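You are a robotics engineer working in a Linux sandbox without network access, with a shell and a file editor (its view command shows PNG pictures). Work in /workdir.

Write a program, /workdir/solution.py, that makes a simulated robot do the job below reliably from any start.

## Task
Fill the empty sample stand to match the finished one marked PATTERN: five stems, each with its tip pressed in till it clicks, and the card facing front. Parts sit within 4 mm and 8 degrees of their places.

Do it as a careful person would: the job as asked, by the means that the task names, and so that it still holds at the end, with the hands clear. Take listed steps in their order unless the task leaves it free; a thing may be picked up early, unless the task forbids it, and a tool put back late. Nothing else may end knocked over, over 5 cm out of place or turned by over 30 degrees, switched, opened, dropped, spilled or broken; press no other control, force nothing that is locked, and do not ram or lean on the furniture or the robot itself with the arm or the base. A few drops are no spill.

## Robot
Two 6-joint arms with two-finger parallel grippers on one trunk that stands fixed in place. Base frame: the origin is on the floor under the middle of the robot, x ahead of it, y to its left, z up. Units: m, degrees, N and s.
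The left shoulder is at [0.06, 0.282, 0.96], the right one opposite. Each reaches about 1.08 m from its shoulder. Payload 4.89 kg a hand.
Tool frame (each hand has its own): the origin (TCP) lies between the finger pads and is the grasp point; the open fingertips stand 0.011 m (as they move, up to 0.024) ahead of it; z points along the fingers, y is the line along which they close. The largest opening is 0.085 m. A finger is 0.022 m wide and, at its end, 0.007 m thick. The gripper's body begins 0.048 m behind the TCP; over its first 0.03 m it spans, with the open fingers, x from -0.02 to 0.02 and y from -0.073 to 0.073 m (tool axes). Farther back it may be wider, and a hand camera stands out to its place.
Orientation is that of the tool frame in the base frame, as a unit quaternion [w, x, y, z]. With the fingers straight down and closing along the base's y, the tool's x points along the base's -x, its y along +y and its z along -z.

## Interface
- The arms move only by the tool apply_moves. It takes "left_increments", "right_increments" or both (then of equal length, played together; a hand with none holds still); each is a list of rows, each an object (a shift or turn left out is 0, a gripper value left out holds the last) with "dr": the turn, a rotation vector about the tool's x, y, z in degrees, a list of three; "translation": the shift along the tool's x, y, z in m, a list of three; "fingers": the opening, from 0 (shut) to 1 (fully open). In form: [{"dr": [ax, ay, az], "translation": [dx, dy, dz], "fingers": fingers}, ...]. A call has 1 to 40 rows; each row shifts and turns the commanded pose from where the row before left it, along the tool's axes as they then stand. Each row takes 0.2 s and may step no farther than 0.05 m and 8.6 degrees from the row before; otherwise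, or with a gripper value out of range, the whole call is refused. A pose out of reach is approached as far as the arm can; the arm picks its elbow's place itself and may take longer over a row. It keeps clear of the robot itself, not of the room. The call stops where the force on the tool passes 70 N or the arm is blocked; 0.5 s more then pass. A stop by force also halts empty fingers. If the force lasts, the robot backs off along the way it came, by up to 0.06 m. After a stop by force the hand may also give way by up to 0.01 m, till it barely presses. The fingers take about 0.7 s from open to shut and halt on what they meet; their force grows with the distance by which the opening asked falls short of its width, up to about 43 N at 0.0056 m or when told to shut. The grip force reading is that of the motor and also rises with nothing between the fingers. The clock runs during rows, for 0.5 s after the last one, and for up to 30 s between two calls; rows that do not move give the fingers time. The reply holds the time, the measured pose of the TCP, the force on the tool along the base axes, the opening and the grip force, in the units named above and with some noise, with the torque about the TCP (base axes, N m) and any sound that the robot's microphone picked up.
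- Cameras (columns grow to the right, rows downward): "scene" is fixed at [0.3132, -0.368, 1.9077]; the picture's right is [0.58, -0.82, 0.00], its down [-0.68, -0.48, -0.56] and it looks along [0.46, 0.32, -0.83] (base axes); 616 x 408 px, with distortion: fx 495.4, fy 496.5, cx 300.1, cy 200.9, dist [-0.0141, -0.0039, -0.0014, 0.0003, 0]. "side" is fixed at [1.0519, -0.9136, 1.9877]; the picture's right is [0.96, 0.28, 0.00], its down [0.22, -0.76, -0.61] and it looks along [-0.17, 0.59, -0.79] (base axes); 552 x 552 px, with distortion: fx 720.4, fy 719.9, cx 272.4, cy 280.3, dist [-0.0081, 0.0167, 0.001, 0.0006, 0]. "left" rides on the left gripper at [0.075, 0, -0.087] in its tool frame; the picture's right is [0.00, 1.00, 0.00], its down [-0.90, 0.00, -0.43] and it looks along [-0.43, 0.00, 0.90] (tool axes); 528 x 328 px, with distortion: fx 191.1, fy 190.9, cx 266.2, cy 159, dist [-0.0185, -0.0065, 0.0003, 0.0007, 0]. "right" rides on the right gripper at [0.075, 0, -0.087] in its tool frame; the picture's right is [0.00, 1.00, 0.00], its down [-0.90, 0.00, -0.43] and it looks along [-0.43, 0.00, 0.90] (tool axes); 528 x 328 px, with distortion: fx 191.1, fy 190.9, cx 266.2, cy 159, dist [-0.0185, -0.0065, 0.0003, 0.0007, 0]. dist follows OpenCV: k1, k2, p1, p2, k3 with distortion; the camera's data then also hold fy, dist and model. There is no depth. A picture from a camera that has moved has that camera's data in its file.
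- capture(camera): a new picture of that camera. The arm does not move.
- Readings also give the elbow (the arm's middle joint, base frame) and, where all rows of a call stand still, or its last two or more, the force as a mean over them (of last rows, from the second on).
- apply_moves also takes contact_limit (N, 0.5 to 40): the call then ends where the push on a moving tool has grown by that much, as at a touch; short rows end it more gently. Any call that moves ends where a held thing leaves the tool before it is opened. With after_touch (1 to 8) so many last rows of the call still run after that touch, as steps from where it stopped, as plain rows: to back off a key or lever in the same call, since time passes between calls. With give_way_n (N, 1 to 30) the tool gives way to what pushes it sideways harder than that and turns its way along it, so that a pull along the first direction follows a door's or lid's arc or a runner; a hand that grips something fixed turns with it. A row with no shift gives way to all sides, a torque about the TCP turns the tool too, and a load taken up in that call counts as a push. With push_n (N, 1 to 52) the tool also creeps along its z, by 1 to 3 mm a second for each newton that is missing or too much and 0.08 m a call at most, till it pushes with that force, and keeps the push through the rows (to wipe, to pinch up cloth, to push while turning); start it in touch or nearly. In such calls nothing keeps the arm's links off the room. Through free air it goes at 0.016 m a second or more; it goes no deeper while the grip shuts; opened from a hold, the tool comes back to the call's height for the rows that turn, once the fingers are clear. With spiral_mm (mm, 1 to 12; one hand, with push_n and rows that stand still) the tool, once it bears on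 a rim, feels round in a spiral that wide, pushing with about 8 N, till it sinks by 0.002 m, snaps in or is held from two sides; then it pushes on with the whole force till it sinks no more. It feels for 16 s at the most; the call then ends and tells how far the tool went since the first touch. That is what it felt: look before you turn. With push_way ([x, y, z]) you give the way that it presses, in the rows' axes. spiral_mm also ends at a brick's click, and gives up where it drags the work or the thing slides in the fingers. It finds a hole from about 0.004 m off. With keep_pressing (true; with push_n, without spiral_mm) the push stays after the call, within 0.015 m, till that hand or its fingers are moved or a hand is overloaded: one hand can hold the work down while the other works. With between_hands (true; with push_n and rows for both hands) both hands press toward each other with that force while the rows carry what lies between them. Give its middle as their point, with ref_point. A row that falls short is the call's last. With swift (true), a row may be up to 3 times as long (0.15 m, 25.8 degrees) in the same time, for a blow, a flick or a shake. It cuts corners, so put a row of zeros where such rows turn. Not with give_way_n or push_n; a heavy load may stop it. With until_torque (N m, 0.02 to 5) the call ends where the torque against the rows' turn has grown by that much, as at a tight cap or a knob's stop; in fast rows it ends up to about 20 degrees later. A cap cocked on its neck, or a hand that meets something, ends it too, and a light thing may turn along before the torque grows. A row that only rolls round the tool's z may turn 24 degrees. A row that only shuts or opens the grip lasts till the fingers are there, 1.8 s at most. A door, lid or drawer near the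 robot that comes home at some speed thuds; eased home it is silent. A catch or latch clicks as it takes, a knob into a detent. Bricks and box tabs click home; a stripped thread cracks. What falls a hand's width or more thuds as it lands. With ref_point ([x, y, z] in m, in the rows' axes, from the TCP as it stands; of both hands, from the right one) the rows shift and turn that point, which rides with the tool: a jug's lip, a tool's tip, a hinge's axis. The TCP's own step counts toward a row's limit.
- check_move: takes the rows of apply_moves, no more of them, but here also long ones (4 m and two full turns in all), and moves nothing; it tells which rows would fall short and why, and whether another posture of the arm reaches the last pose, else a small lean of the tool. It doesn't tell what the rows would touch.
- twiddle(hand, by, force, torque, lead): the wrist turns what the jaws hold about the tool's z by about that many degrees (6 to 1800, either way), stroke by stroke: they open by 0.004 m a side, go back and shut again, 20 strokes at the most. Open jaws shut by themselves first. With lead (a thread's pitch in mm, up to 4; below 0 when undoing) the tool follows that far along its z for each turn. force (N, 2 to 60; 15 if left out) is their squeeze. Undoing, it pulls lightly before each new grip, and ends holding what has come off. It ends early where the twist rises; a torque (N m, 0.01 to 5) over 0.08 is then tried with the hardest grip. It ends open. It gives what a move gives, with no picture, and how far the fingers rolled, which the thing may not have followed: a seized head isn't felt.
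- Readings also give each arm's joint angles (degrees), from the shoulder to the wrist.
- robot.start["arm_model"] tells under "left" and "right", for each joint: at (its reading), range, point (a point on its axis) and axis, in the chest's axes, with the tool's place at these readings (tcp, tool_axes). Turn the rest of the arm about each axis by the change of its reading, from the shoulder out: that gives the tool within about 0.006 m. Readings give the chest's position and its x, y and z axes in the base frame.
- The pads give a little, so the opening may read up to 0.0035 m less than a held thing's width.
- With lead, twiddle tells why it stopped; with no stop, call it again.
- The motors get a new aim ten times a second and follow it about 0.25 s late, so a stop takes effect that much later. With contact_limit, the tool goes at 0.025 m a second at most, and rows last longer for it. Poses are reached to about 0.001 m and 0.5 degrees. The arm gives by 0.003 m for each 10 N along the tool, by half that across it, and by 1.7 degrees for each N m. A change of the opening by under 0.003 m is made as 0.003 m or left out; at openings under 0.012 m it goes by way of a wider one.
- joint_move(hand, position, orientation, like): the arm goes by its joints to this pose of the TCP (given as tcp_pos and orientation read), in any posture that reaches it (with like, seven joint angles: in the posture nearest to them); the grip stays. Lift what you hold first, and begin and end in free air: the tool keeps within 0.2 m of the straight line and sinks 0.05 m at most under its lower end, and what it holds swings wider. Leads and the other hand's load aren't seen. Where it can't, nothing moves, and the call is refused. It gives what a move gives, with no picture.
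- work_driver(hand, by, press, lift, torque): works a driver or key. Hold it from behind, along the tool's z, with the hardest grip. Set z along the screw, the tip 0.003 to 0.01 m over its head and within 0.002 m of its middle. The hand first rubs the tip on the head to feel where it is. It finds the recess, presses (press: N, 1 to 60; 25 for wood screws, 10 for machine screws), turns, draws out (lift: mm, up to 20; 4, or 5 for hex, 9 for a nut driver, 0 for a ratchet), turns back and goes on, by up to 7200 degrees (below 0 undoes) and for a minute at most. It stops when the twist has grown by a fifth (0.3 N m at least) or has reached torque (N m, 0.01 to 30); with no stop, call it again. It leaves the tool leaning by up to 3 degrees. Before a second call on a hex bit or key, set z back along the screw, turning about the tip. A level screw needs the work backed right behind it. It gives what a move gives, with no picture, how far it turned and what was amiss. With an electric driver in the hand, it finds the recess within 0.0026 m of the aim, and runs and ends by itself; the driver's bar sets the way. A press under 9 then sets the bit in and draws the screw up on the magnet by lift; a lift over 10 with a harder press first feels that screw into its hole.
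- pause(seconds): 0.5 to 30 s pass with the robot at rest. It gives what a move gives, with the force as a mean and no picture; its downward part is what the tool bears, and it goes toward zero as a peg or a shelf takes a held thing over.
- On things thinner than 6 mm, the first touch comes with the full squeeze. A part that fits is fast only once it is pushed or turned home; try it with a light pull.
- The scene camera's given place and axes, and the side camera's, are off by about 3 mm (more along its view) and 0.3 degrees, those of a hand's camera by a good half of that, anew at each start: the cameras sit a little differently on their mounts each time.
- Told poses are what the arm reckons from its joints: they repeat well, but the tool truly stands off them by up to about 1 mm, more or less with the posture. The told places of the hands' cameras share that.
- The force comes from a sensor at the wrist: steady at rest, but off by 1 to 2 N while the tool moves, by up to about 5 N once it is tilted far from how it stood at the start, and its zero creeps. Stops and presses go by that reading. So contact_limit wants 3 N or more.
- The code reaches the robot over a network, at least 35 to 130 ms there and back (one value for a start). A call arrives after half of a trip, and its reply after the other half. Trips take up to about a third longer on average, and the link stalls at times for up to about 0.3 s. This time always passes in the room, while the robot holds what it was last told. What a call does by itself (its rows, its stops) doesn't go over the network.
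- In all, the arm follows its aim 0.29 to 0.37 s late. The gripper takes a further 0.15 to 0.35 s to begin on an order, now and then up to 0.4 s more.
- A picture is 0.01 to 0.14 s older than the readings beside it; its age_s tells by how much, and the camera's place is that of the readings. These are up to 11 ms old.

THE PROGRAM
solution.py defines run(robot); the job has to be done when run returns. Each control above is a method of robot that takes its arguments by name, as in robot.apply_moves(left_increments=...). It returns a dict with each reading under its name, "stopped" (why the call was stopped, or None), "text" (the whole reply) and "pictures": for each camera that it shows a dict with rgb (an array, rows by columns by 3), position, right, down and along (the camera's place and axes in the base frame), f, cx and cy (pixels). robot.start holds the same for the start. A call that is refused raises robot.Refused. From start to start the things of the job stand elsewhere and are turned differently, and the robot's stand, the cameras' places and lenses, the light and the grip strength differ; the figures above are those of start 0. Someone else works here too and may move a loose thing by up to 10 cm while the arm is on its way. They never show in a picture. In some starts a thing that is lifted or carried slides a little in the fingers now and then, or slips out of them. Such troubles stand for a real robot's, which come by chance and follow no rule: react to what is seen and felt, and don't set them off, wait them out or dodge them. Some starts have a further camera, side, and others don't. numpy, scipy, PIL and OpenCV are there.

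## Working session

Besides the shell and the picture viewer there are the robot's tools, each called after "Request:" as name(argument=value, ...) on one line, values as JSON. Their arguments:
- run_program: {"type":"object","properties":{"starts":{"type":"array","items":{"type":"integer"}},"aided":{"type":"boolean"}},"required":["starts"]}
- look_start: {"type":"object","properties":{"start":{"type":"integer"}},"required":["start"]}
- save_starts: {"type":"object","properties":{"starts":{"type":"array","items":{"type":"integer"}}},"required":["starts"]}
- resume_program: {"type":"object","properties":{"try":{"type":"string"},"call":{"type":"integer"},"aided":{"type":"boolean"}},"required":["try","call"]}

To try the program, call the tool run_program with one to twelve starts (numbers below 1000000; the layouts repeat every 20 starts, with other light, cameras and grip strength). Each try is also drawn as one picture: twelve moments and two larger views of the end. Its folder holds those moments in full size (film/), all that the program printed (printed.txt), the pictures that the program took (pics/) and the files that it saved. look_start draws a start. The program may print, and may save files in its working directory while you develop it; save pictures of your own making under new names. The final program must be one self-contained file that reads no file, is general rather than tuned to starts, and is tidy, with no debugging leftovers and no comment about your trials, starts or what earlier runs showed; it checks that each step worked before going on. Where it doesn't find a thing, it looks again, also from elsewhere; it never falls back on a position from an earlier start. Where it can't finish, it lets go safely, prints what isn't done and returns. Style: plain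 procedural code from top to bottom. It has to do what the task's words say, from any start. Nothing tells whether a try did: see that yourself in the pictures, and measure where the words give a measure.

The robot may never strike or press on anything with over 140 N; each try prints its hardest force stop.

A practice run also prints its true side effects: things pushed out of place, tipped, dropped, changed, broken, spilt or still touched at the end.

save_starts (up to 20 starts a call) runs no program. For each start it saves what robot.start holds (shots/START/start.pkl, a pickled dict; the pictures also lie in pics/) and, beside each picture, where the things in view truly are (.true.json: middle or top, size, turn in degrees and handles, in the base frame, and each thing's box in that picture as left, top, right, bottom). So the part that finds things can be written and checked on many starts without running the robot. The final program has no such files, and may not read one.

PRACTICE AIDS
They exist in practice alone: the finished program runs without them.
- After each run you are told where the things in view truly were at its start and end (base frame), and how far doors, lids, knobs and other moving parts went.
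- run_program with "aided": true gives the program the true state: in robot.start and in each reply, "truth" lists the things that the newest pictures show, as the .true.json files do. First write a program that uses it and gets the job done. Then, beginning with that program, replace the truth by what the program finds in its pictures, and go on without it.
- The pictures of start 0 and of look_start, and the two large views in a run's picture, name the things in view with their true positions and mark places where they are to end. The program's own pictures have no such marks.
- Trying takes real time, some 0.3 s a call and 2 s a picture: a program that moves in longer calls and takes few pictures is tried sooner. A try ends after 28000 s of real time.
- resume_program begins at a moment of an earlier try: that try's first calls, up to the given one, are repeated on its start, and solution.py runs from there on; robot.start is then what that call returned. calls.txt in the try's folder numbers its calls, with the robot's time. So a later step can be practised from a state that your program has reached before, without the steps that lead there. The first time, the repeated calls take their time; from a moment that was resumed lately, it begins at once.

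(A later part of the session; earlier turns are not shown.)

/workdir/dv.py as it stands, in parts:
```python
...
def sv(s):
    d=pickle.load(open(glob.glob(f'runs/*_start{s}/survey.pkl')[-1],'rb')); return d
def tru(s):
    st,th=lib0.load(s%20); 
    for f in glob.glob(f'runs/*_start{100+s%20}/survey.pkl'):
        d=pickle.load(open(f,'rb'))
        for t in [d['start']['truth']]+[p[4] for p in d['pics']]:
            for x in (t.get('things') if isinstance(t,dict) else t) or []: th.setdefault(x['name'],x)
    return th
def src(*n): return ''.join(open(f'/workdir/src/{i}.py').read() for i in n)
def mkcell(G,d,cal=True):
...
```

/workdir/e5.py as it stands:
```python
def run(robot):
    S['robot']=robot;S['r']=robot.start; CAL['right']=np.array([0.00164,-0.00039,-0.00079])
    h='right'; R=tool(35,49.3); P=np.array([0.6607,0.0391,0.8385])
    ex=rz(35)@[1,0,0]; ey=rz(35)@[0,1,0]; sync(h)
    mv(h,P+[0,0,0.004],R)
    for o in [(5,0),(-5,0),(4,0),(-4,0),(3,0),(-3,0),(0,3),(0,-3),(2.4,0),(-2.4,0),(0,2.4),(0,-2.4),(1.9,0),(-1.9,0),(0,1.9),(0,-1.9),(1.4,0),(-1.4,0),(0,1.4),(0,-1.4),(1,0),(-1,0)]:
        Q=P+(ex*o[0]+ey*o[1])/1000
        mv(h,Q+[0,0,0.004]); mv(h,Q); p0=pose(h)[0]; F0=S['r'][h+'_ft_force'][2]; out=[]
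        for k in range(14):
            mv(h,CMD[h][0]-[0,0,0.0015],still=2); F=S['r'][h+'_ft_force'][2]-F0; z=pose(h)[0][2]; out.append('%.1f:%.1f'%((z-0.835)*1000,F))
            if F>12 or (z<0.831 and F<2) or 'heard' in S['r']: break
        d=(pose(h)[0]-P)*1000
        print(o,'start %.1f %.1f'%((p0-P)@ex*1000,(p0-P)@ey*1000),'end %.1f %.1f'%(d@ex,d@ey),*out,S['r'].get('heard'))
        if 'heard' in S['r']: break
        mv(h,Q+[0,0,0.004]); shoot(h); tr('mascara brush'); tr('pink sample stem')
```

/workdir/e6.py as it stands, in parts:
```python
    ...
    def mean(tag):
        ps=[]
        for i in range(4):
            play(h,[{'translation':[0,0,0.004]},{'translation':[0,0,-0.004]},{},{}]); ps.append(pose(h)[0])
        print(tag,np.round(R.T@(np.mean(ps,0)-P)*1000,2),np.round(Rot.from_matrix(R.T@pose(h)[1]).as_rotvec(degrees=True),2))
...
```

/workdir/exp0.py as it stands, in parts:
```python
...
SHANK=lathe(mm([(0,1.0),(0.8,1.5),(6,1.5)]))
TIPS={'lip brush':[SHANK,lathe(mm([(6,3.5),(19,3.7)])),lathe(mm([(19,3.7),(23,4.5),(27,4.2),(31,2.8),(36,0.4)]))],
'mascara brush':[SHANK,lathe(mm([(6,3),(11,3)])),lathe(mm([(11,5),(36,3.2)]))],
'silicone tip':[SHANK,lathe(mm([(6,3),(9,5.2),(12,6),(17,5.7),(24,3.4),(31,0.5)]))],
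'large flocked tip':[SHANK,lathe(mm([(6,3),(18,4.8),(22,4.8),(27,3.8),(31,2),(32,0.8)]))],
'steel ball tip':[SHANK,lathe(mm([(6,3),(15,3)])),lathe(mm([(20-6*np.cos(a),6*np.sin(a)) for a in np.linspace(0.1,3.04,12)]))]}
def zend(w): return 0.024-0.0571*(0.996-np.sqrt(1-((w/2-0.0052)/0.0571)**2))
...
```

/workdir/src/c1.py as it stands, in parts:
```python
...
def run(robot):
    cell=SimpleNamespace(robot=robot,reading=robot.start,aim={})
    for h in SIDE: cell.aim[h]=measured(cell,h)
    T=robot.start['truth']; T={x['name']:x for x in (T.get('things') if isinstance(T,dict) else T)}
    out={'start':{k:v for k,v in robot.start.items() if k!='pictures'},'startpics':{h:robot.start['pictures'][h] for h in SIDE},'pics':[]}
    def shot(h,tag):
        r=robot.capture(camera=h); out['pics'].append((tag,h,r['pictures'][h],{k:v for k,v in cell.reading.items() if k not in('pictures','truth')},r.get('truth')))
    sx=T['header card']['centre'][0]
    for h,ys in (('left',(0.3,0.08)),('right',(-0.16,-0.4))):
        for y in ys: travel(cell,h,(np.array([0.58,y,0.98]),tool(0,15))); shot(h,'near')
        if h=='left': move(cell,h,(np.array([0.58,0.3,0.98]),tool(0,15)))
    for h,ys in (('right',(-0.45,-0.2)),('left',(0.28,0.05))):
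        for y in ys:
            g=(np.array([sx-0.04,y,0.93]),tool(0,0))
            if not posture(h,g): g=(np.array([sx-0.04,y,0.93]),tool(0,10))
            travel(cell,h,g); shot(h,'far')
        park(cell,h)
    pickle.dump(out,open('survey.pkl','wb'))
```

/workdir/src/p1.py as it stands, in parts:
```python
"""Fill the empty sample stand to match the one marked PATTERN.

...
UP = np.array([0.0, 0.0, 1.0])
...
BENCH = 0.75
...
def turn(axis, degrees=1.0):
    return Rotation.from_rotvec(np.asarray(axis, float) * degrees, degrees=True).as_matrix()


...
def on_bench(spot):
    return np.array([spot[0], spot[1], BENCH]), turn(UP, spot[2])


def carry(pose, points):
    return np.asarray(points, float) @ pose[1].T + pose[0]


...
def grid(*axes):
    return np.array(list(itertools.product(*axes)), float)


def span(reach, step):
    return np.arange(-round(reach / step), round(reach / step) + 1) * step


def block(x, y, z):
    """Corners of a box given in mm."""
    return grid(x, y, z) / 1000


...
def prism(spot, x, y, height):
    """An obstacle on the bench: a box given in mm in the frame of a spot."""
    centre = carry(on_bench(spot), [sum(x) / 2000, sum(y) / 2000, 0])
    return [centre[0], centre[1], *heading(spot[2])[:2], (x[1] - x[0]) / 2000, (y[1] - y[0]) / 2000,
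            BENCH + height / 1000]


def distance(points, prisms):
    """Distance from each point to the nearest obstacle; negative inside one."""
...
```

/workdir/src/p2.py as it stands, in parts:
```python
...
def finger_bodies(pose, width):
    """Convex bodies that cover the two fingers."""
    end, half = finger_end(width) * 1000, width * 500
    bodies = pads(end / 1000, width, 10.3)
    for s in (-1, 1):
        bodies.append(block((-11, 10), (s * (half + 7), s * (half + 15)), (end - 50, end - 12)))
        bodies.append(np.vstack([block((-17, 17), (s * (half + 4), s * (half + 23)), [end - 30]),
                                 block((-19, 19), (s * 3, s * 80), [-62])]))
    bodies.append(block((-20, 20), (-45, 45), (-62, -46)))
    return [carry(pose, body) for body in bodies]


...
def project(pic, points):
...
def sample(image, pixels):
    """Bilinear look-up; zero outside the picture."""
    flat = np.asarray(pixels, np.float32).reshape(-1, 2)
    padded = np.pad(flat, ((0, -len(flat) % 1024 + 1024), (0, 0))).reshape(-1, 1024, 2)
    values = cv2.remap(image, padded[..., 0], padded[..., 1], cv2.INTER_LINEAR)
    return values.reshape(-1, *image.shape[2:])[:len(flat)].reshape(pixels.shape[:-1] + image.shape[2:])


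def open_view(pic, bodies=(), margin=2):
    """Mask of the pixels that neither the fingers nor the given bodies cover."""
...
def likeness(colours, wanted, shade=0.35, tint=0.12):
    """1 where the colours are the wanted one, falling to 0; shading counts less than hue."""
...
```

View /workdir/v/a.png

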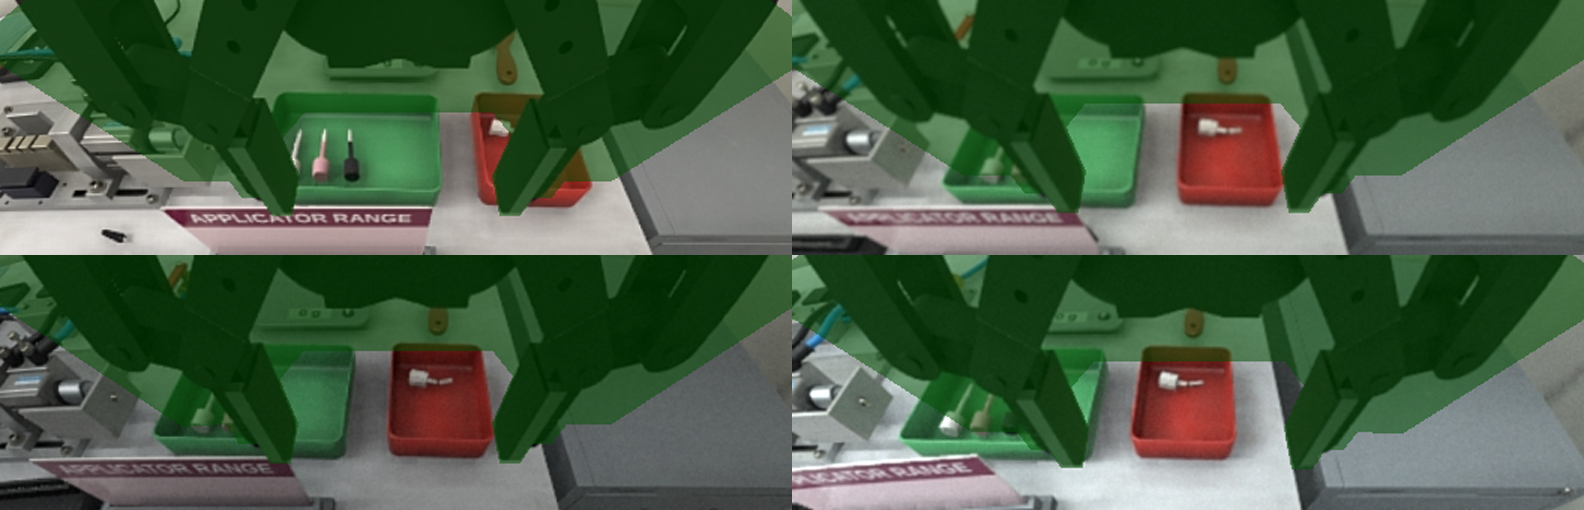

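```bash
cd /workdir && sed -i 's/block((-19, 19), (s \* 3, s \* 80), \[-62\])/block((-19, 14), (s * 3, s * 72), [-62])/; s/block((-20, 20), (-45, 45), (-62, -46))/block((-20, 14), (-45, 45), (-62, -48))/' src/p2.py && cat > t2.py <<'EOF'
from dv import *
exec(src('p1','p2'))
np.set_printoptions(precision=2,suppress=True,linewidth=200)
import collections
C=collections.defaultdict(list)
for s in range(100,110):
    d=sv(s); cell,pics=mkcell(globals(),d); T=tru(s)
    def spot(n): return np.r_[T[n]['centre'][:2],T[n]['yaw']+90]
    def add(n,P,tags=('near','far')):
        for p in pics:
            uv=project(p,P); ok=sample(open_view(p),uv)>0.99
            if ok.mean()>0.8 and np.linalg.norm(P[0]-p.eye)<(0.55 if len(P)>20 else 0.3) and p.tag in tags: C[n].append(np.median(sample(p.image,uv)[ok],0))
    add('stand',carry(on_bench(spot('empty sample stand')),block(span(25,5),span(100,10),[19])))
    add('stem board',carry(on_bench(spot('stem board')),block([-20,-16],span(100,10),[12])))
    add('tip board',carry(on_bench(spot('tip board')),block([-20,0],span(100,10),[14])))
    add('header',carry(on_bench(spot('header card')),block([0],span(90,6),[87,99])),('near',))
    add('card',carry(on_bench(spot('header card')),block([0],span(80,6),[50,60])),('near',))
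    if 'pattern stand' in T: add('label',carry(on_bench(spot('pattern stand')),block([-50,-66],span(30,5),[0])))
    for c in ('pink','white','blue','gold','green'):
        add(c,carry(on_bench(spot(c+' sample stem')),block([0],[0],[24,28,32,36,40])))
    for n in ('mascara brush','silicone tip','large flocked tip','steel ball tip','lip brush'):
        add(n,np.array([T[n]['centre']]*2))
for n,v in C.items():
    v=np.array(v); l=v.mean(1,keepdims=True); h=(v-l)/(l+0.15); print('%-18s'%n,len(v),np.median(v,0),'level',np.percentile(l,[5,50,95]),'hue',np.median(h,0),'sd',h.std(0))
print(T['stem board'],T['header card'],T['pattern stand'])
EOF
python3 t2.py
```

```text
stand              47 [0.22 0.22 0.22] level [0.17 0.22 0.33] hue [-0.01  0.    0.01] sd [0.02 0.01 0.02]
stem board         42 [1.1  1.09 1.02] level [0.97 1.06 1.27] hue [ 0.02  0.02 -0.04] sd [0.02 0.01 0.02]
tip board          39 [0.79 0.8  0.81] level [0.63 0.8  1.03] hue [-0.02  0.    0.01] sd [0.03 0.01 0.03]
header             12 [0.66 0.54 0.57] level [0.53 0.59 0.83] hue [ 0.08 -0.05 -0.02] sd [0.02 0.02 0.01]
card               12 [0.82 0.73 0.76] level [0.66 0.77 0.96] hue [ 0.05 -0.04 -0.01] sd [0.01 0.01 0.01]
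label              39 [1.04 0.97 0.77] level [0.77 0.92 1.2 ] hue [ 0.09  0.05 -0.14] sd [0.04 0.02 0.06]
pink               16 [0.76 0.5  0.53] level [0.43 0.6  0.79] hue [ 0.22 -0.14 -0.09] sd [0.04 0.01 0.03]
white              10 [0.77 0.74 0.67] level [0.64 0.73 0.98] hue [ 0.03  0.02 -0.05] sd [0.02 0.01 0.02]
blue               19 [0.27 0.39 0.55] level [0.33 0.4  0.54] hue [-0.26 -0.02  0.29] sd [0.04 0.01 0.04]
gold               13 [0.67 0.53 0.24] level [0.35 0.49 0.74] hue [ 0.26  0.07 -0.33] sd [0.04 0.01 0.04]
green              15 [0.32 0.49 0.35] level [0.22 0.37 0.59] hue [-0.16  0.24 -0.1 ] sd [0.04 0.04 0.03]
silicone tip       11 [0.82 0.2  0.19] level [0.24 0.38 0.59] hue [ 0.71 -0.34 -0.37] sd [0.07 0.03 0.04]
large flocked tip  12 [0.96 0.94 0.89] level [0.51 0.95 1.13] hue [ 0.01  0.01 -0.02] sd [0.03 0.01 0.03]
steel ball tip     10 [0.73 0.72 0.69] level [0.46 0.71 1.04] hue [-0.01  0.    0.01] sd [0.03 0.01 0.03]
lip brush          11 [0.67 0.56 0.29] level [0.39 0.52 0.64] hue [ 0.28  0.04 -0.31] sd [0.07 0.04 0.08]
mascara brush      5 [0.16 0.15 0.15] level [0.14 0.15 0.25] hue [ 0.03 -0.   -0.02] sd [0.05 0.01 0.04]
{'name': 'stem board', 'centre': [0.657, 0.24, 0.756], 'size': [0.23, 0.05, 0.012], 'yaw': -79.0, 'tilt': 0, 'foot_top_z': [0.75, 0.762], 'box': [147, 103, 260, 148]} {'name': 'header card', 'centre': [0.806, -0.28, 0.808], 'size': [0.19, 0.002, 0.088], 'yaw': -90.0, 'tilt': 0, 'foot_top_z': [0.764, 0.852], 'box': [-43, 184, 40, 209]} {'name': 'pattern stand', 'centre': [0.787, 0.283, 0.803], 'size': [0.22, 0.1, 0.107], 'yaw': -95.0, 'tilt': 0, 'foot_top_z': [0.75, 0.857], 'box': [180, 157, 276, 224]}
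```

```bash
cd /workdir/src && cat > p3.py <<'EOF'
# ---------------------------------------------------------------- the things on the bench
# Colours are relative to the bench's top; sizes are in mm.

BLACK, YELLOW, MAROON, ROSE = (0.22, 0.22, 0.22), (1.0, 0.82, 0.25), (0.6, 0.28, 0.38), (0.85, 0.7, 0.75)
CREAM, GREY, WHITE = (1.09, 1.08, 0.98), (0.79, 0.8, 0.81), (0.85, 0.83, 0.77)
STEM_COLOURS = {"pink": (0.8, 0.47, 0.53), "white": WHITE, "blue": (0.22, 0.37, 0.58),
                "gold": (0.68, 0.52, 0.2), "green": (0.26, 0.48, 0.3)}

SOCKETS = block([-14], np.arange(2, -3, -1) * 42, [8])
STEM_HOLES = block([0], np.arange(2, -3, -1) * 46, [7])
TIP_HOLES = block([-35], np.arange(2, -3, -1) * 42, [8])
STAND_SLOT, BOARD_SLOT = np.array([0.022, 0, 0.019]), np.array([0.04, 0, 0.014])

STAND = [block((-35, 35), (-110, 110), (0, 19.5)), block((14, 30), (-101.5, 101.5), (19.5, 31))]
STEM_BOARD = [block((-25, 25), (-115, 115), (0, 12))]
TIP_BOARD = [block((-55, 55), (-110, 110), (0, 14))]
CARD = [block((-1, 1), (-95, 95), (0, 88))]


def rim(x, y, z):
    """Points round the front and the ends of a rectangle."""
    return np.vstack([block([-x], span(y, 4), [z]), block(span(x, 4), (-y, y), [z])])


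# Each look is a list of (colours, tint tolerance, weight, points of one height).
LOOKS = {
    "pattern": [([BLACK], 0.12, 1, block(span(28, 4), span(104, 4), [19])),
                ([YELLOW], 0.12, 2, block(span(8, 4) - 53, span(32, 4), [0])),
                ([BLACK], 0.12, -1, rim(45, 122, 10))],
    "stand": [([BLACK], 0.12, 1, block(span(32, 4), span(108, 4), [19])),
              ([BLACK], 0.12, -1, rim(52, 124, 10))],
    "stem board": [([CREAM], 0.015, 1, block((-21, -17, 17, 21), span(112, 4), [12])),
                   ([CREAM], 0.015, -1, rim(36, 126, 6)),
                   ([c for c in STEM_COLOURS.values() if c != WHITE], 0.05, 1,
                    block(span(4, 4), np.add.outer(span(92, 46), span(4, 4)).ravel(), [24]))],
    "tip board": [([MAROON], 0.03, 1, block(span(4, 4) + 40, span(92, 4), [93])),
                  ([MAROON], 0.03, -1, block(span(4, 4) + 40, (-110, -106, -102, 102, 106, 110), [93])),
                  ([ROSE], 0.015, 0.5, block([40], span(92, 4), [50])),
                  ([GREY], 0.02, 0.5, block(span(40, 4) - 10, span(104, 4), [14]))],
}


# ---------------------------------------------------------------- finding the stands and boards

def best_spot(pics, look, taken):
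    """The spot whose colours best match a look, away from the spots already taken."""
    xs, ys = np.arange(0.42, 1.06, 0.004), np.arange(-0.62, 0.62, 0.004)
    maps = []
    for colours, tint, _, points in look:
        cells = grid(xs, ys, [BENCH + points[0, 2]]).reshape(len(xs), len(ys), 3)
        total, seen = 0.0, 1e-3
        for pic in pics:
            pixels = project(pic, cells)
            weight = (sample(open_view(pic), pixels) > 0.99) * (0.3 / np.linalg.norm(cells - pic.eye, axis=-1)) ** 4
            image = sample(cv2.GaussianBlur(pic.image, (0, 0), 0.7), pixels)
            total = total + weight * np.max([likeness(image, c, tint=tint) for c in colours], 0)
            seen = seen + weight
        maps.append(np.float32(total / seen))
    free = np.ones((len(xs), len(ys)))
    for spot in taken:
        free *= distance(grid(xs, ys, [0]), [prism(spot, (-55, 55), (-150, 150), 0)]).reshape(free.shape) > 0
    best = (-np.inf, None)
    for yaw in span(45, 3):
        score = 0
        for (_, _, weight, points), likely in zip(look, maps):
            kernel = np.zeros((81, 81), np.float32)
            cells = np.round(points @ turn(UP, yaw).T / 0.004).astype(int) + 40
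            np.add.at(kernel, (cells[:, 0], cells[:, 1]), weight / len(points))
            score = score + free * cv2.filter2D(likely, -1, kernel, borderType=cv2.BORDER_CONSTANT)
        i, j = np.unravel_index(score.argmax(), score.shape)
        best = max(best, (score[i, j], (xs[i], ys[j], yaw)))
    return np.array(best[1]), best[0]


EOF
cd .. && cat > t3.py <<'EOF'
from dv import *
import time
exec(src('p1','p2','p3'))
np.set_printoptions(precision=2,suppress=True,linewidth=200)
for s in range(100,110):
    d=sv(s); cell,pics=mkcell(globals(),d); T=tru(s); pics=[p for p in pics if p.tag=='near']
    taken=[]; out=[]; t=time.time()
    for n,tn in (('pattern','pattern stand'),('stand','empty sample stand'),('tip board','tip board'),('stem board','stem board')):
        sp,sc=best_spot(pics,LOOKS[n],taken); taken.append(sp)
        _,sc2=best_spot(pics,LOOKS[n],taken)
        tt=np.r_[T[tn]['centre'][:2],T[tn]['yaw']+90]+[0.015*(n=='pattern'),0,0]
        out.append('%s %s %.2f/%.2f |'%(n,((sp-tt)*[1000,1000,1]).round().astype(int),sc,sc2))
    print(s,*out,round(time.time()-t,1))
EOF
python3 t3.py
```

```text
100 pattern [-8  2 -1] 1.75/1.09 | stand [-21   0   1] 0.84/0.52 | tip board [-26   4   0] 1.20/0.77 | stem board [-3  0  1] 1.03/0.64 | 3.3
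101 pattern [-4 -4 -4] 1.85/1.04 | stand [-24  -2   1] 0.87/0.53 | tip board [-3  0  1] 1.03/0.61 | stem board [-6  1  2] 0.81/0.67 | 3.4
102 pattern [3 1 0] 2.04/1.69 | stand [1 1 1] 0.71/0.28 | tip board [-10   0   0] 0.54/0.40 | stem board [ 1  2 -2] 1.11/0.63 | 3.4
103 pattern [-2 -6 -1] 2.00/0.97 | stand [-16  -4  -1] 0.82/0.55 | tip board [-16  -5   2] 0.82/0.61 | stem board [-5 -1  3] 1.02/0.85 | 3.6
104 pattern [-3  6  0] 1.78/0.99 | stand [-24   0   0] 0.83/0.52 | tip board [ 2 -2  0] 1.11/0.56 | stem board [-4 -1  1] 1.12/0.67 | 3.4
105 pattern [ 0  1 -4] 1.83/0.93 | stand [-22   0  -1] 0.76/0.54 | tip board [-22   8   0] 0.71/0.64 | stem board [-4  0  1] 0.79/0.72 | 3.5
106 pattern [-6 -5  0] 1.85/0.99 | stand [-22  -2   1] 0.84/0.56 | tip board [-26  -2   0] 1.20/0.79 | stem board [-1 -3  0] 1.16/0.62 | 3.7
107 pattern [1 1 0] 2.11/1.59 | stand [-6 -4  0] 0.83/0.46 | tip board [-2  0  0] 0.93/0.55 | stem board [-1 -2  0] 1.10/0.78 | 3.6
108 pattern [-1  0  0] 1.95/0.98 | stand [-19  -7   1] 0.82/0.54 | tip board [-18   1  -1] 0.86/0.60 | stem board [-1 -1  1] 0.95/0.93 | 3.5
109 pattern [-6 -3  2] 1.98/0.97 | stand [-15  -4  -1] 0.81/0.57 | tip board [-18   0   0] 1.04/0.54 | stem board [-5  0  4] 0.83/0.75 | 3.7
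```

```bash
cd /workdir && python3 - <<'EOF'
import re
s=open('src/p3.py').read()
a=s.index('    "stem board": ['); b=s.index('    "tip board": [')
s=s[:a]+'''    "stem board": [([CREAM], 0.015, 1, block((-21, -17, 17, 21), span(112, 4), [12])),
                   ([CREAM], 0.015, -1, rim(36, 126, 6)),
                   (VIVID, 0.05, 1, block(span(4, 4), np.add.outer(span(92, 46), span(4, 4)).ravel(), [22])),
                   (VIVID, 0.05, -1, block((-18, 0, 18), span(92, 46)[1:] - 23, [22]))],
'''+s[b:]
s=s.replace('''
SOCKETS =''','''VIVID = [colour for colour in STEM_COLOURS.values() if colour != WHITE]

SOCKETS =''')
s=s.replace('''block(span(32, 4), span(108, 4), [19])),
              ([BLACK], 0.12, -1, rim(52, 124, 10))],''','''block(span(32, 4), span(108, 4), [12])),
              ([BLACK], 0.12, -1, rim(46, 122, 0))],''')
open('src/p3.py','w').write(s)
EOF
cat > t3.py <<'EOF'
from dv import *
import time
exec(src('p1','p2','p3'))
np.set_printoptions(precision=2,suppress=True,linewidth=200)
for s in range(100,110):
  d=sv(s); cell,allp=mkcell(globals(),d); T=tru(s)
  for pics in (allp[:4],allp):
    taken=[]; out=[]; t=time.time()
    for n,tn in (('pattern','pattern stand'),('stand','empty sample stand'),('tip board','tip board'),('stem board','stem board')):
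        sp,sc=best_spot(pics,LOOKS[n],taken); taken.append(sp)
        s2,sc2=best_spot(pics,LOOKS[n],taken)
        tt=np.r_[T[tn]['centre'][:2],T[tn]['yaw']+90]+[0.015*(n=='pattern'),0,0]
        out.append('%s %s %.2f/%.2f |'%(n,((sp-tt)*[1000,1000,1]).round().astype(int),sc,sc2))
    print(s,*out,round(time.time()-t,1))
EOF
python3 t3.py
```

```text
100 pattern [-8  2 -1] 1.75/1.09 | stand [-13  -8   1] 0.80/0.49 | tip board [-26   4   0] 1.20/0.77 | stem board [-3  0  1] 0.97/0.37 | 4.0
100 pattern [-4 -6 -1] 2.14/0.88 | stand [-1  0  1] 0.73/0.49 | tip board [-2  0  0] 1.04/0.45 | stem board [-3  0  1] 1.16/0.42 | 4.8
101 pattern [-4 -4 -4] 1.85/1.04 | stand [-16  -2   1] 0.83/0.50 | tip board [-3  0  1] 1.03/0.61 | stem board [-6  1  2] 0.75/0.50 | 3.8
101 pattern [-4  0 -1] 2.12/0.96 | stand [-4 -2 -2] 0.80/0.50 | tip board [-3  0  1] 0.77/0.46 | stem board [-2  1 -1] 0.94/0.34 | 4.8
102 pattern [3 1 0] 2.04/1.69 | stand [ 5 -3 -2] 0.67/0.26 | tip board [-10   0   0] 0.54/0.40 | stem board [ 1  2 -2] 1.09/0.41 | 3.9
102 pattern [ 3 -3  0] 2.06/1.74 | stand [ 1 -3 -2] 0.73/0.25 | tip board [2 0 0] 0.57/0.42 | stem board [ 1 -2 -2] 1.07/0.41 | 4.9
103 pattern [-2 -6 -1] 2.00/0.97 | stand [-12  -4  -1] 0.78/0.55 | tip board [-16  -5   2] 0.82/0.61 | stem board [-5 -1  3] 0.97/0.34 | 3.9
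103 pattern [-2 -6 -1] 2.07/0.84 | stand [ 0 -4  2] 0.72/0.55 | tip board [-4 -1 -1] 0.54/0.46 | stem board [-1 -1  0] 0.98/0.36 | 4.9
104 pattern [-3  6  0] 1.78/0.99 | stand [-12   0   0] 0.80/0.49 | tip board [ 2 -2  0] 1.11/0.56 | stem board [-4 -1  1] 1.04/0.32 | 3.8
104 pattern [-3 -2  0] 1.96/0.90 | stand [0 0 0] 0.73/0.49 | tip board [-2 -2  0] 1.06/0.47 | stem board [ 0 -1  1] 1.03/0.33 | 4.6
105 pattern [ 0  1 -4] 1.83/0.93 | stand [-14   0  -1] 0.74/0.52 | tip board [-22   8   0] 0.71/0.64 | stem board [-4  0  1] 0.75/0.42 | 3.7
105 pattern [-4 -3 -1] 2.01/0.73 | stand [-2  4 -1] 0.62/0.52 | tip board [-6  0  0] 0.33/0.30 | stem board [-4  0  1] 0.54/0.31 | 4.7
106 pattern [-6 -5  0] 1.85/0.99 | stand [-14  -2   1] 0.81/0.53 | tip board [-26  -2   0] 1.20/0.79 | stem board [-1 -3  0] 1.08/0.35 | 3.7
106 pattern [ -6 -13   0] 2.03/0.92 | stand [-2 -2  1] 0.69/0.53 | tip board [-2 -2  0] 0.53/0.37 | stem board [-37 197   0] 0.40/0.38 | 4.7
107 pattern [1 1 0] 2.11/1.59 | stand [-2  0  3] 0.80/0.42 | tip board [-2  0  0] 0.93/0.55 | stem board [-1 -2  0] 1.06/0.39 | 3.4
107 pattern [-3  1  0] 2.11/1.58 | stand [-2  0  0] 0.76/0.34 | tip board [ 2 -4  0] 0.86/0.36 | stem board [-1  2  0] 0.86/0.37 | 4.7
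108 pattern [-1  0  0] 1.95/0.98 | stand [-11   1   1] 0.79/0.51 | tip board [-18   1  -1] 0.86/0.60 | stem board [-1 -1  1] 0.90/0.40 | 3.7
108 pattern [-1 -4  0] 2.01/0.83 | stand [ 1 -3 -2] 0.73/0.51 | tip board [-2 -3 -1] 0.71/0.59 | stem board [-1 -1  1] 0.75/0.39 | 4.6
109 pattern [-6 -3  2] 1.98/0.97 | stand [-11  -4  -1] 0.79/0.55 | tip board [-18   0   0] 1.04/0.54 | stem board [-5 -4  4] 0.78/0.39 | 3.7
109 pattern [-2  1 -1] 2.06/0.84 | stand [ 1 -4 -1] 0.71/0.55 | tip board [-2  0  0] 0.64/0.39 | stem board [-1  0 -2] 0.94/0.53 | 4.8
```

```bash
cd /workdir && ls && cat src/p1.py
```

```text
a2.py
a3.py
base0.py
dump.py
dv.py
e1.py
e2.py
e3.py
e4.py
e5.py
e6.py
exp0.py
fit0.py
lib0.py
mk.sh
pics
runs
shots
solution.py
src
start0
t1.py
t2.py
t3.py
v
"""Fill the empty sample stand to match the one marked PATTERN.

Lengths are in metres and angles in degrees.  A pose is (position, rotation matrix) in the base
frame; a "spot" is (x, y, yaw) of a thing that stands flat on the bench, with its own x pointing
away from the robot.
"""
import itertools
from types import SimpleNamespace

import cv2
import numpy as np
from scipy.optimize import linear_sum_assignment
from scipy.spatial import cKDTree
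from scipy.spatial.transform import Rotation

# ---------------------------------------------------------------- geometry

UP = np.array([0.0, 0.0, 1.0])
FINGERS_DOWN = np.diag([-1.0, 1.0, -1.0])
BENCH = 0.75
SAFE_HEIGHT = 0.92


class Setback(Exception):
    """A step did not work out; the job goes on after a fresh look."""


def unit(v):
    return np.asarray(v, float) / max(np.linalg.norm(v), 1e-12)


def turn(axis, degrees=1.0):
    return Rotation.from_rotvec(np.asarray(axis, float) * degrees, degrees=True).as_matrix()


def heading(degrees):
    return np.array([np.cos(np.radians(degrees)), np.sin(np.radians(degrees)), 0.0])


def bearing(v):
    return np.degrees(np.arctan2(v[1], v[0]))


def wrap(degrees):
    return (degrees + 180.0) % 360.0 - 180.0


def swing(a, b):
    """Rotation vector of the shortest turn from direction a to direction b."""
    cross = np.cross(unit(a), unit(b))
    return unit(cross) * np.degrees(np.arctan2(np.linalg.norm(cross), unit(a) @ unit(b)))


def tool(azimuth, tilt, roll=0.0):
    """Fingers down, leaning to point along the azimuth; the camera is on the rear side."""
    return turn(UP, azimuth) @ turn([1, 0, 0], roll) @ turn([0, 1, 0], -tilt) @ FINGERS_DOWN


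def on_bench(spot):
    return np.array([spot[0], spot[1], BENCH]), turn(UP, spot[2])


def carry(pose, points):
    return np.asarray(points, float) @ pose[1].T + pose[0]


def local(pose, points):
    return (np.asarray(points, float) - pose[0]) @ pose[1]


def shifted(pose, by):
    return pose[0] + np.asarray(by, float), pose[1]


def grid(*axes):
    return np.array(list(itertools.product(*axes)), float)


def span(reach, step):
    return np.arange(-round(reach / step), round(reach / step) + 1) * step


def block(x, y, z):
    """Corners of a box given in mm."""
    return grid(x, y, z) / 1000


def lathe(*profile, at=(0, 0)):
    """Points of a convex round body from (height, radius) pairs in mm."""
    return np.array([[at[0] + r * np.cos(a), at[1] + r * np.sin(a), h] for h, r in profile
                     for a in np.arange(24) * np.pi / 12]) / 1000


# ---------------------------------------------------------------- reach and clearance

SIDE = {"left": 1, "right": -1}
OTHER = {"left": "right", "right": "left"}
JOINT_LOW = np.array([-165, -90, 14, -60, 20, -170])
JOINT_HIGH = np.array([165, 105, 160, 268, 160, 170])
FULL_OPENING = 0.085


def posture(hand, pose):
    """Joint angles and the centres of the wrist's housings, or None if out of reach."""
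    side, (position, axes) = SIDE[hand], pose
    shoulder = np.array([0.06, side * 0.42, 0.96])
    wrist = position - 0.242 * axes[:, 2]
    away = wrist - shoulder
    if np.hypot(*away[:2]) < 0.2:
        return None
    pan = bearing(away) + side * np.degrees(np.arcsin(0.134 / np.hypot(*away[:2])))
    ahead, across = heading(pan), heading(pan + 90)
    link = unit(np.cross(axes[:, 2], across))
    out, high = (away - 0.1 * link) @ ahead, (away - 0.1 * link)[2]
    bend = (out ** 2 + high ** 2 - 0.425 ** 2 - 0.392 ** 2) / (2 * 0.425 * 0.392)
    if abs(bend) >= 1:
        return None
    elbow = np.arccos(bend)
    lift = np.arctan2(out, high) - np.arctan2(0.392 * np.sin(elbow), 0.425 + 0.392 * bend)
    level = np.cross(across, link)
    joints = np.degrees([
        -side * np.radians(pan), lift, elbow, lift + elbow - np.arctan2(-link[2], link @ ahead),
        np.pi / 2 + np.arctan2(side * np.cross(level, axes[:, 2]) @ link, level @ axes[:, 2]),
        np.arctan2(side * np.cross(link, axes[:, 0]) @ axes[:, 2], -link @ axes[:, 0])])
    if (joints < JOINT_LOW).any() or (joints > JOINT_HIGH).any():
        return None
    housing = wrist - 0.1 * link
    return joints, np.array([wrist, housing, housing + side * 0.134 * across])


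def finger_end(opening):
    """How far the fingertips stand ahead of the TCP."""
    return np.sqrt(0.0571 ** 2 - (opening / 2 - 0.0052) ** 2) - 0.0329


def hand_sections(opening):
    """The gripper as lofts of (z, x from, x to, half width) in mm."""
    end, half = finger_end(opening) * 1000, opening * 500
    return [[(end, -11, 11, half + 8), (end - 5, -11, 11, half + 13), (end - 22, -11, 11, half + 15),
             (end - 25, -17, 17, half + 22), (end - 44, -19, 19, half + 34),
             (-65, -20, 20, 66 + 0.3 * half), (-80, -36, 36, 60), (-95, -39, 39, 42),
             (-200, -42, 42, 42)],
            [(-79, -58, -30, 26), (-121, -58, -30, 26)],
            [(-79, 40, 104, 15), (-113, 40, 104, 15)]]


def hand_points(opening):
    """Points on the gripper's surface, in the tool frame."""
    points = []
    for loft in hand_sections(opening):
        for a, b in zip(loft, loft[1:]):
            for z, x0, x1, y in np.linspace(a, b, int((a[0] - b[0]) / 10) + 2):
                xs = np.linspace(x0, x1, int((x1 - x0) / 9) + 2)
                ys = np.linspace(-y, y, int(y / 4.5) + 2)
                points += [block(xs, (-y, y), [z]), block((x0, x1), ys, [z])]
    return np.vstack(points)


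def prism(spot, x, y, height):
    """An obstacle on the bench: a box given in mm in the frame of a spot."""
    centre = carry(on_bench(spot), [sum(x) / 2000, sum(y) / 2000, 0])
    return [centre[0], centre[1], *heading(spot[2])[:2], (x[1] - x[0]) / 2000, (y[1] - y[0]) / 2000,
            BENCH + height / 1000]


def distance(points, prisms):
    """Distance from each point to the nearest obstacle; negative inside one."""
    x, y, cos, sin, half_x, half_y, top = np.array(prisms).T
    dx, dy = points[:, :1] - x, points[:, 1:2] - y
    gaps = np.array([abs(dx * cos + dy * sin) - half_x, abs(dy * cos - dx * sin) - half_y,
                     points[:, 2:] - top])
    return (np.linalg.norm(np.maximum(gaps, 0), axis=0) + np.minimum(gaps.max(0), 0)).min(1)


def clearance(hand, pose, shape, prisms):
    """Least gap between the hand and the obstacles; -1 if the pose is out of reach."""
    arm = posture(hand, pose)
    if arm is None or posture(hand, shifted(pose, 0.03 * UP)) is None:
        return -1.0
    points = carry(pose, shape)
    return min(distance(points, prisms).min(), points[shape[:, 2] < -0.04, 2].min() - BENCH,
               distance(arm[1], prisms).min() - 0.07, arm[1][:, 2].min() - BENCH - 0.07)


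# ---------------------------------------------------------------- motion

def measured(cell, hand):
    w, x, y, z = cell.reading[hand + "_orientation"]
    return np.array(cell.reading[hand + "_tcp_pos"]), Rotation.from_quat([x, y, z, w]).as_matrix()


def opening(cell, hand):
    return float(np.clip(cell.reading[hand + "_opening"], 0, FULL_OPENING))


def load(cell, hand):
    return cell.reading[hand + "_ft_force"][2]


def lean_and_azimuth(axes):
    lean = swing(-UP, axes[:, 2])
    return lean, bearing((turn(lean, -1) @ axes @ FINGERS_DOWN)[:, 0])


def poses_between(hand, start, goal, step):
    """A straight path on which the wrist rolls the way that keeps it inside its range."""
    (lean0, azimuth0), (lean1, azimuth1) = lean_and_azimuth(start[1]), lean_and_azimuth(goal[1])
    twist = wrap(azimuth1 - azimuth0)
    first, last = posture(hand, start), posture(hand, goal)
    if first and last:
        change = last[0] - first[0]
        twist += 360 * round((SIDE[hand] * (change[5] - change[0]) - twist) / 360)
    count = int(np.ceil(max(np.linalg.norm(goal[0] - start[0]) / step - 1e-3,
                            (np.linalg.norm(lean1 - lean0) + abs(twist)) / 8, 1)))
    return [(start[0] + (goal[0] - start[0]) * t,
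             turn(lean0 + (lean1 - lean0) * t) @ tool(azimuth0 + twist * t, 0))
            for t in np.arange(1, count + 1) / count]


def move(cell, hand, *goals, step=0.03, fingers=None, rest=1, touch=None):
    """Go through the poses in straight lines.  Returns True if a touch ended the move.

    The robot takes rows to 0.1 mm and 0.01 degrees, so the commanded pose is tracked with rows
    that are rounded likewise."""
    path = [cell.aim[hand]]
    for goal in goals:
        path += poses_between(hand, path[-1], goal, step)
    path = path[1:] + [path[-1]] * rest
    options = {"contact_limit": touch} if touch else {}
    for first in range(0, len(path), 40):
        rows = []
        for position, axes in path[first:first + 40]:
            here, facing = cell.aim[hand]
            shift = np.round((position - here) @ facing, 4)
            spin = np.round(Rotation.from_matrix(facing.T @ axes).as_rotvec(degrees=True), 2)
            cell.aim[hand] = here + facing @ shift, facing @ turn(spin)
            rows.append({"translation": shift.tolist(), "dr": spin.tolist()})
        if fingers is not None:
            rows[0]["fingers"] = min(fingers / FULL_OPENING, 1.0)
        cell.reading = cell.robot.apply_moves(**{hand + "_increments": rows}, **options)
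        if cell.reading["stopped"]:
            cell.aim[hand] = measured(cell, hand)
            if touch:
                return True
            raise Setback(f"the {hand} hand's move was cut short: {cell.reading['stopped']}")
    return False


def set_fingers(cell, hand, width):
    move(cell, hand, fingers=width)
    return opening(cell, hand)


def travel(cell, hand, goal, height=SAFE_HEIGHT, fingers=None):
    """Rise clear of everything on the bench, cross over, and come straight down to the goal."""
    def above(pose):
        for z in np.arange(height, pose[0][2], -0.01):
            if posture(hand, (np.r_[pose[0][:2], z], pose[1])):
                return np.r_[pose[0][:2], z], pose[1]
        return pose

    move(cell, hand, above(cell.aim[hand]), above(goal), goal, fingers=fingers)
    error = measured(cell, hand)[0] - cell.aim[hand][0]
    cell.aim[hand] = shifted(cell.aim[hand], error if np.linalg.norm(error) > 0.002 else error / 2)
    if np.linalg.norm(error) > 0.01:
        raise Setback(f"the {hand} hand fell short of its goal")


def park(cell, hand):
    goal = np.array([0.45, SIDE[hand] * 0.5, 1.0]), tool(0, 0)
    if np.linalg.norm(cell.aim[hand][0] - goal[0]) > 0.01:
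        travel(cell, hand, goal, fingers=FULL_OPENING)
```

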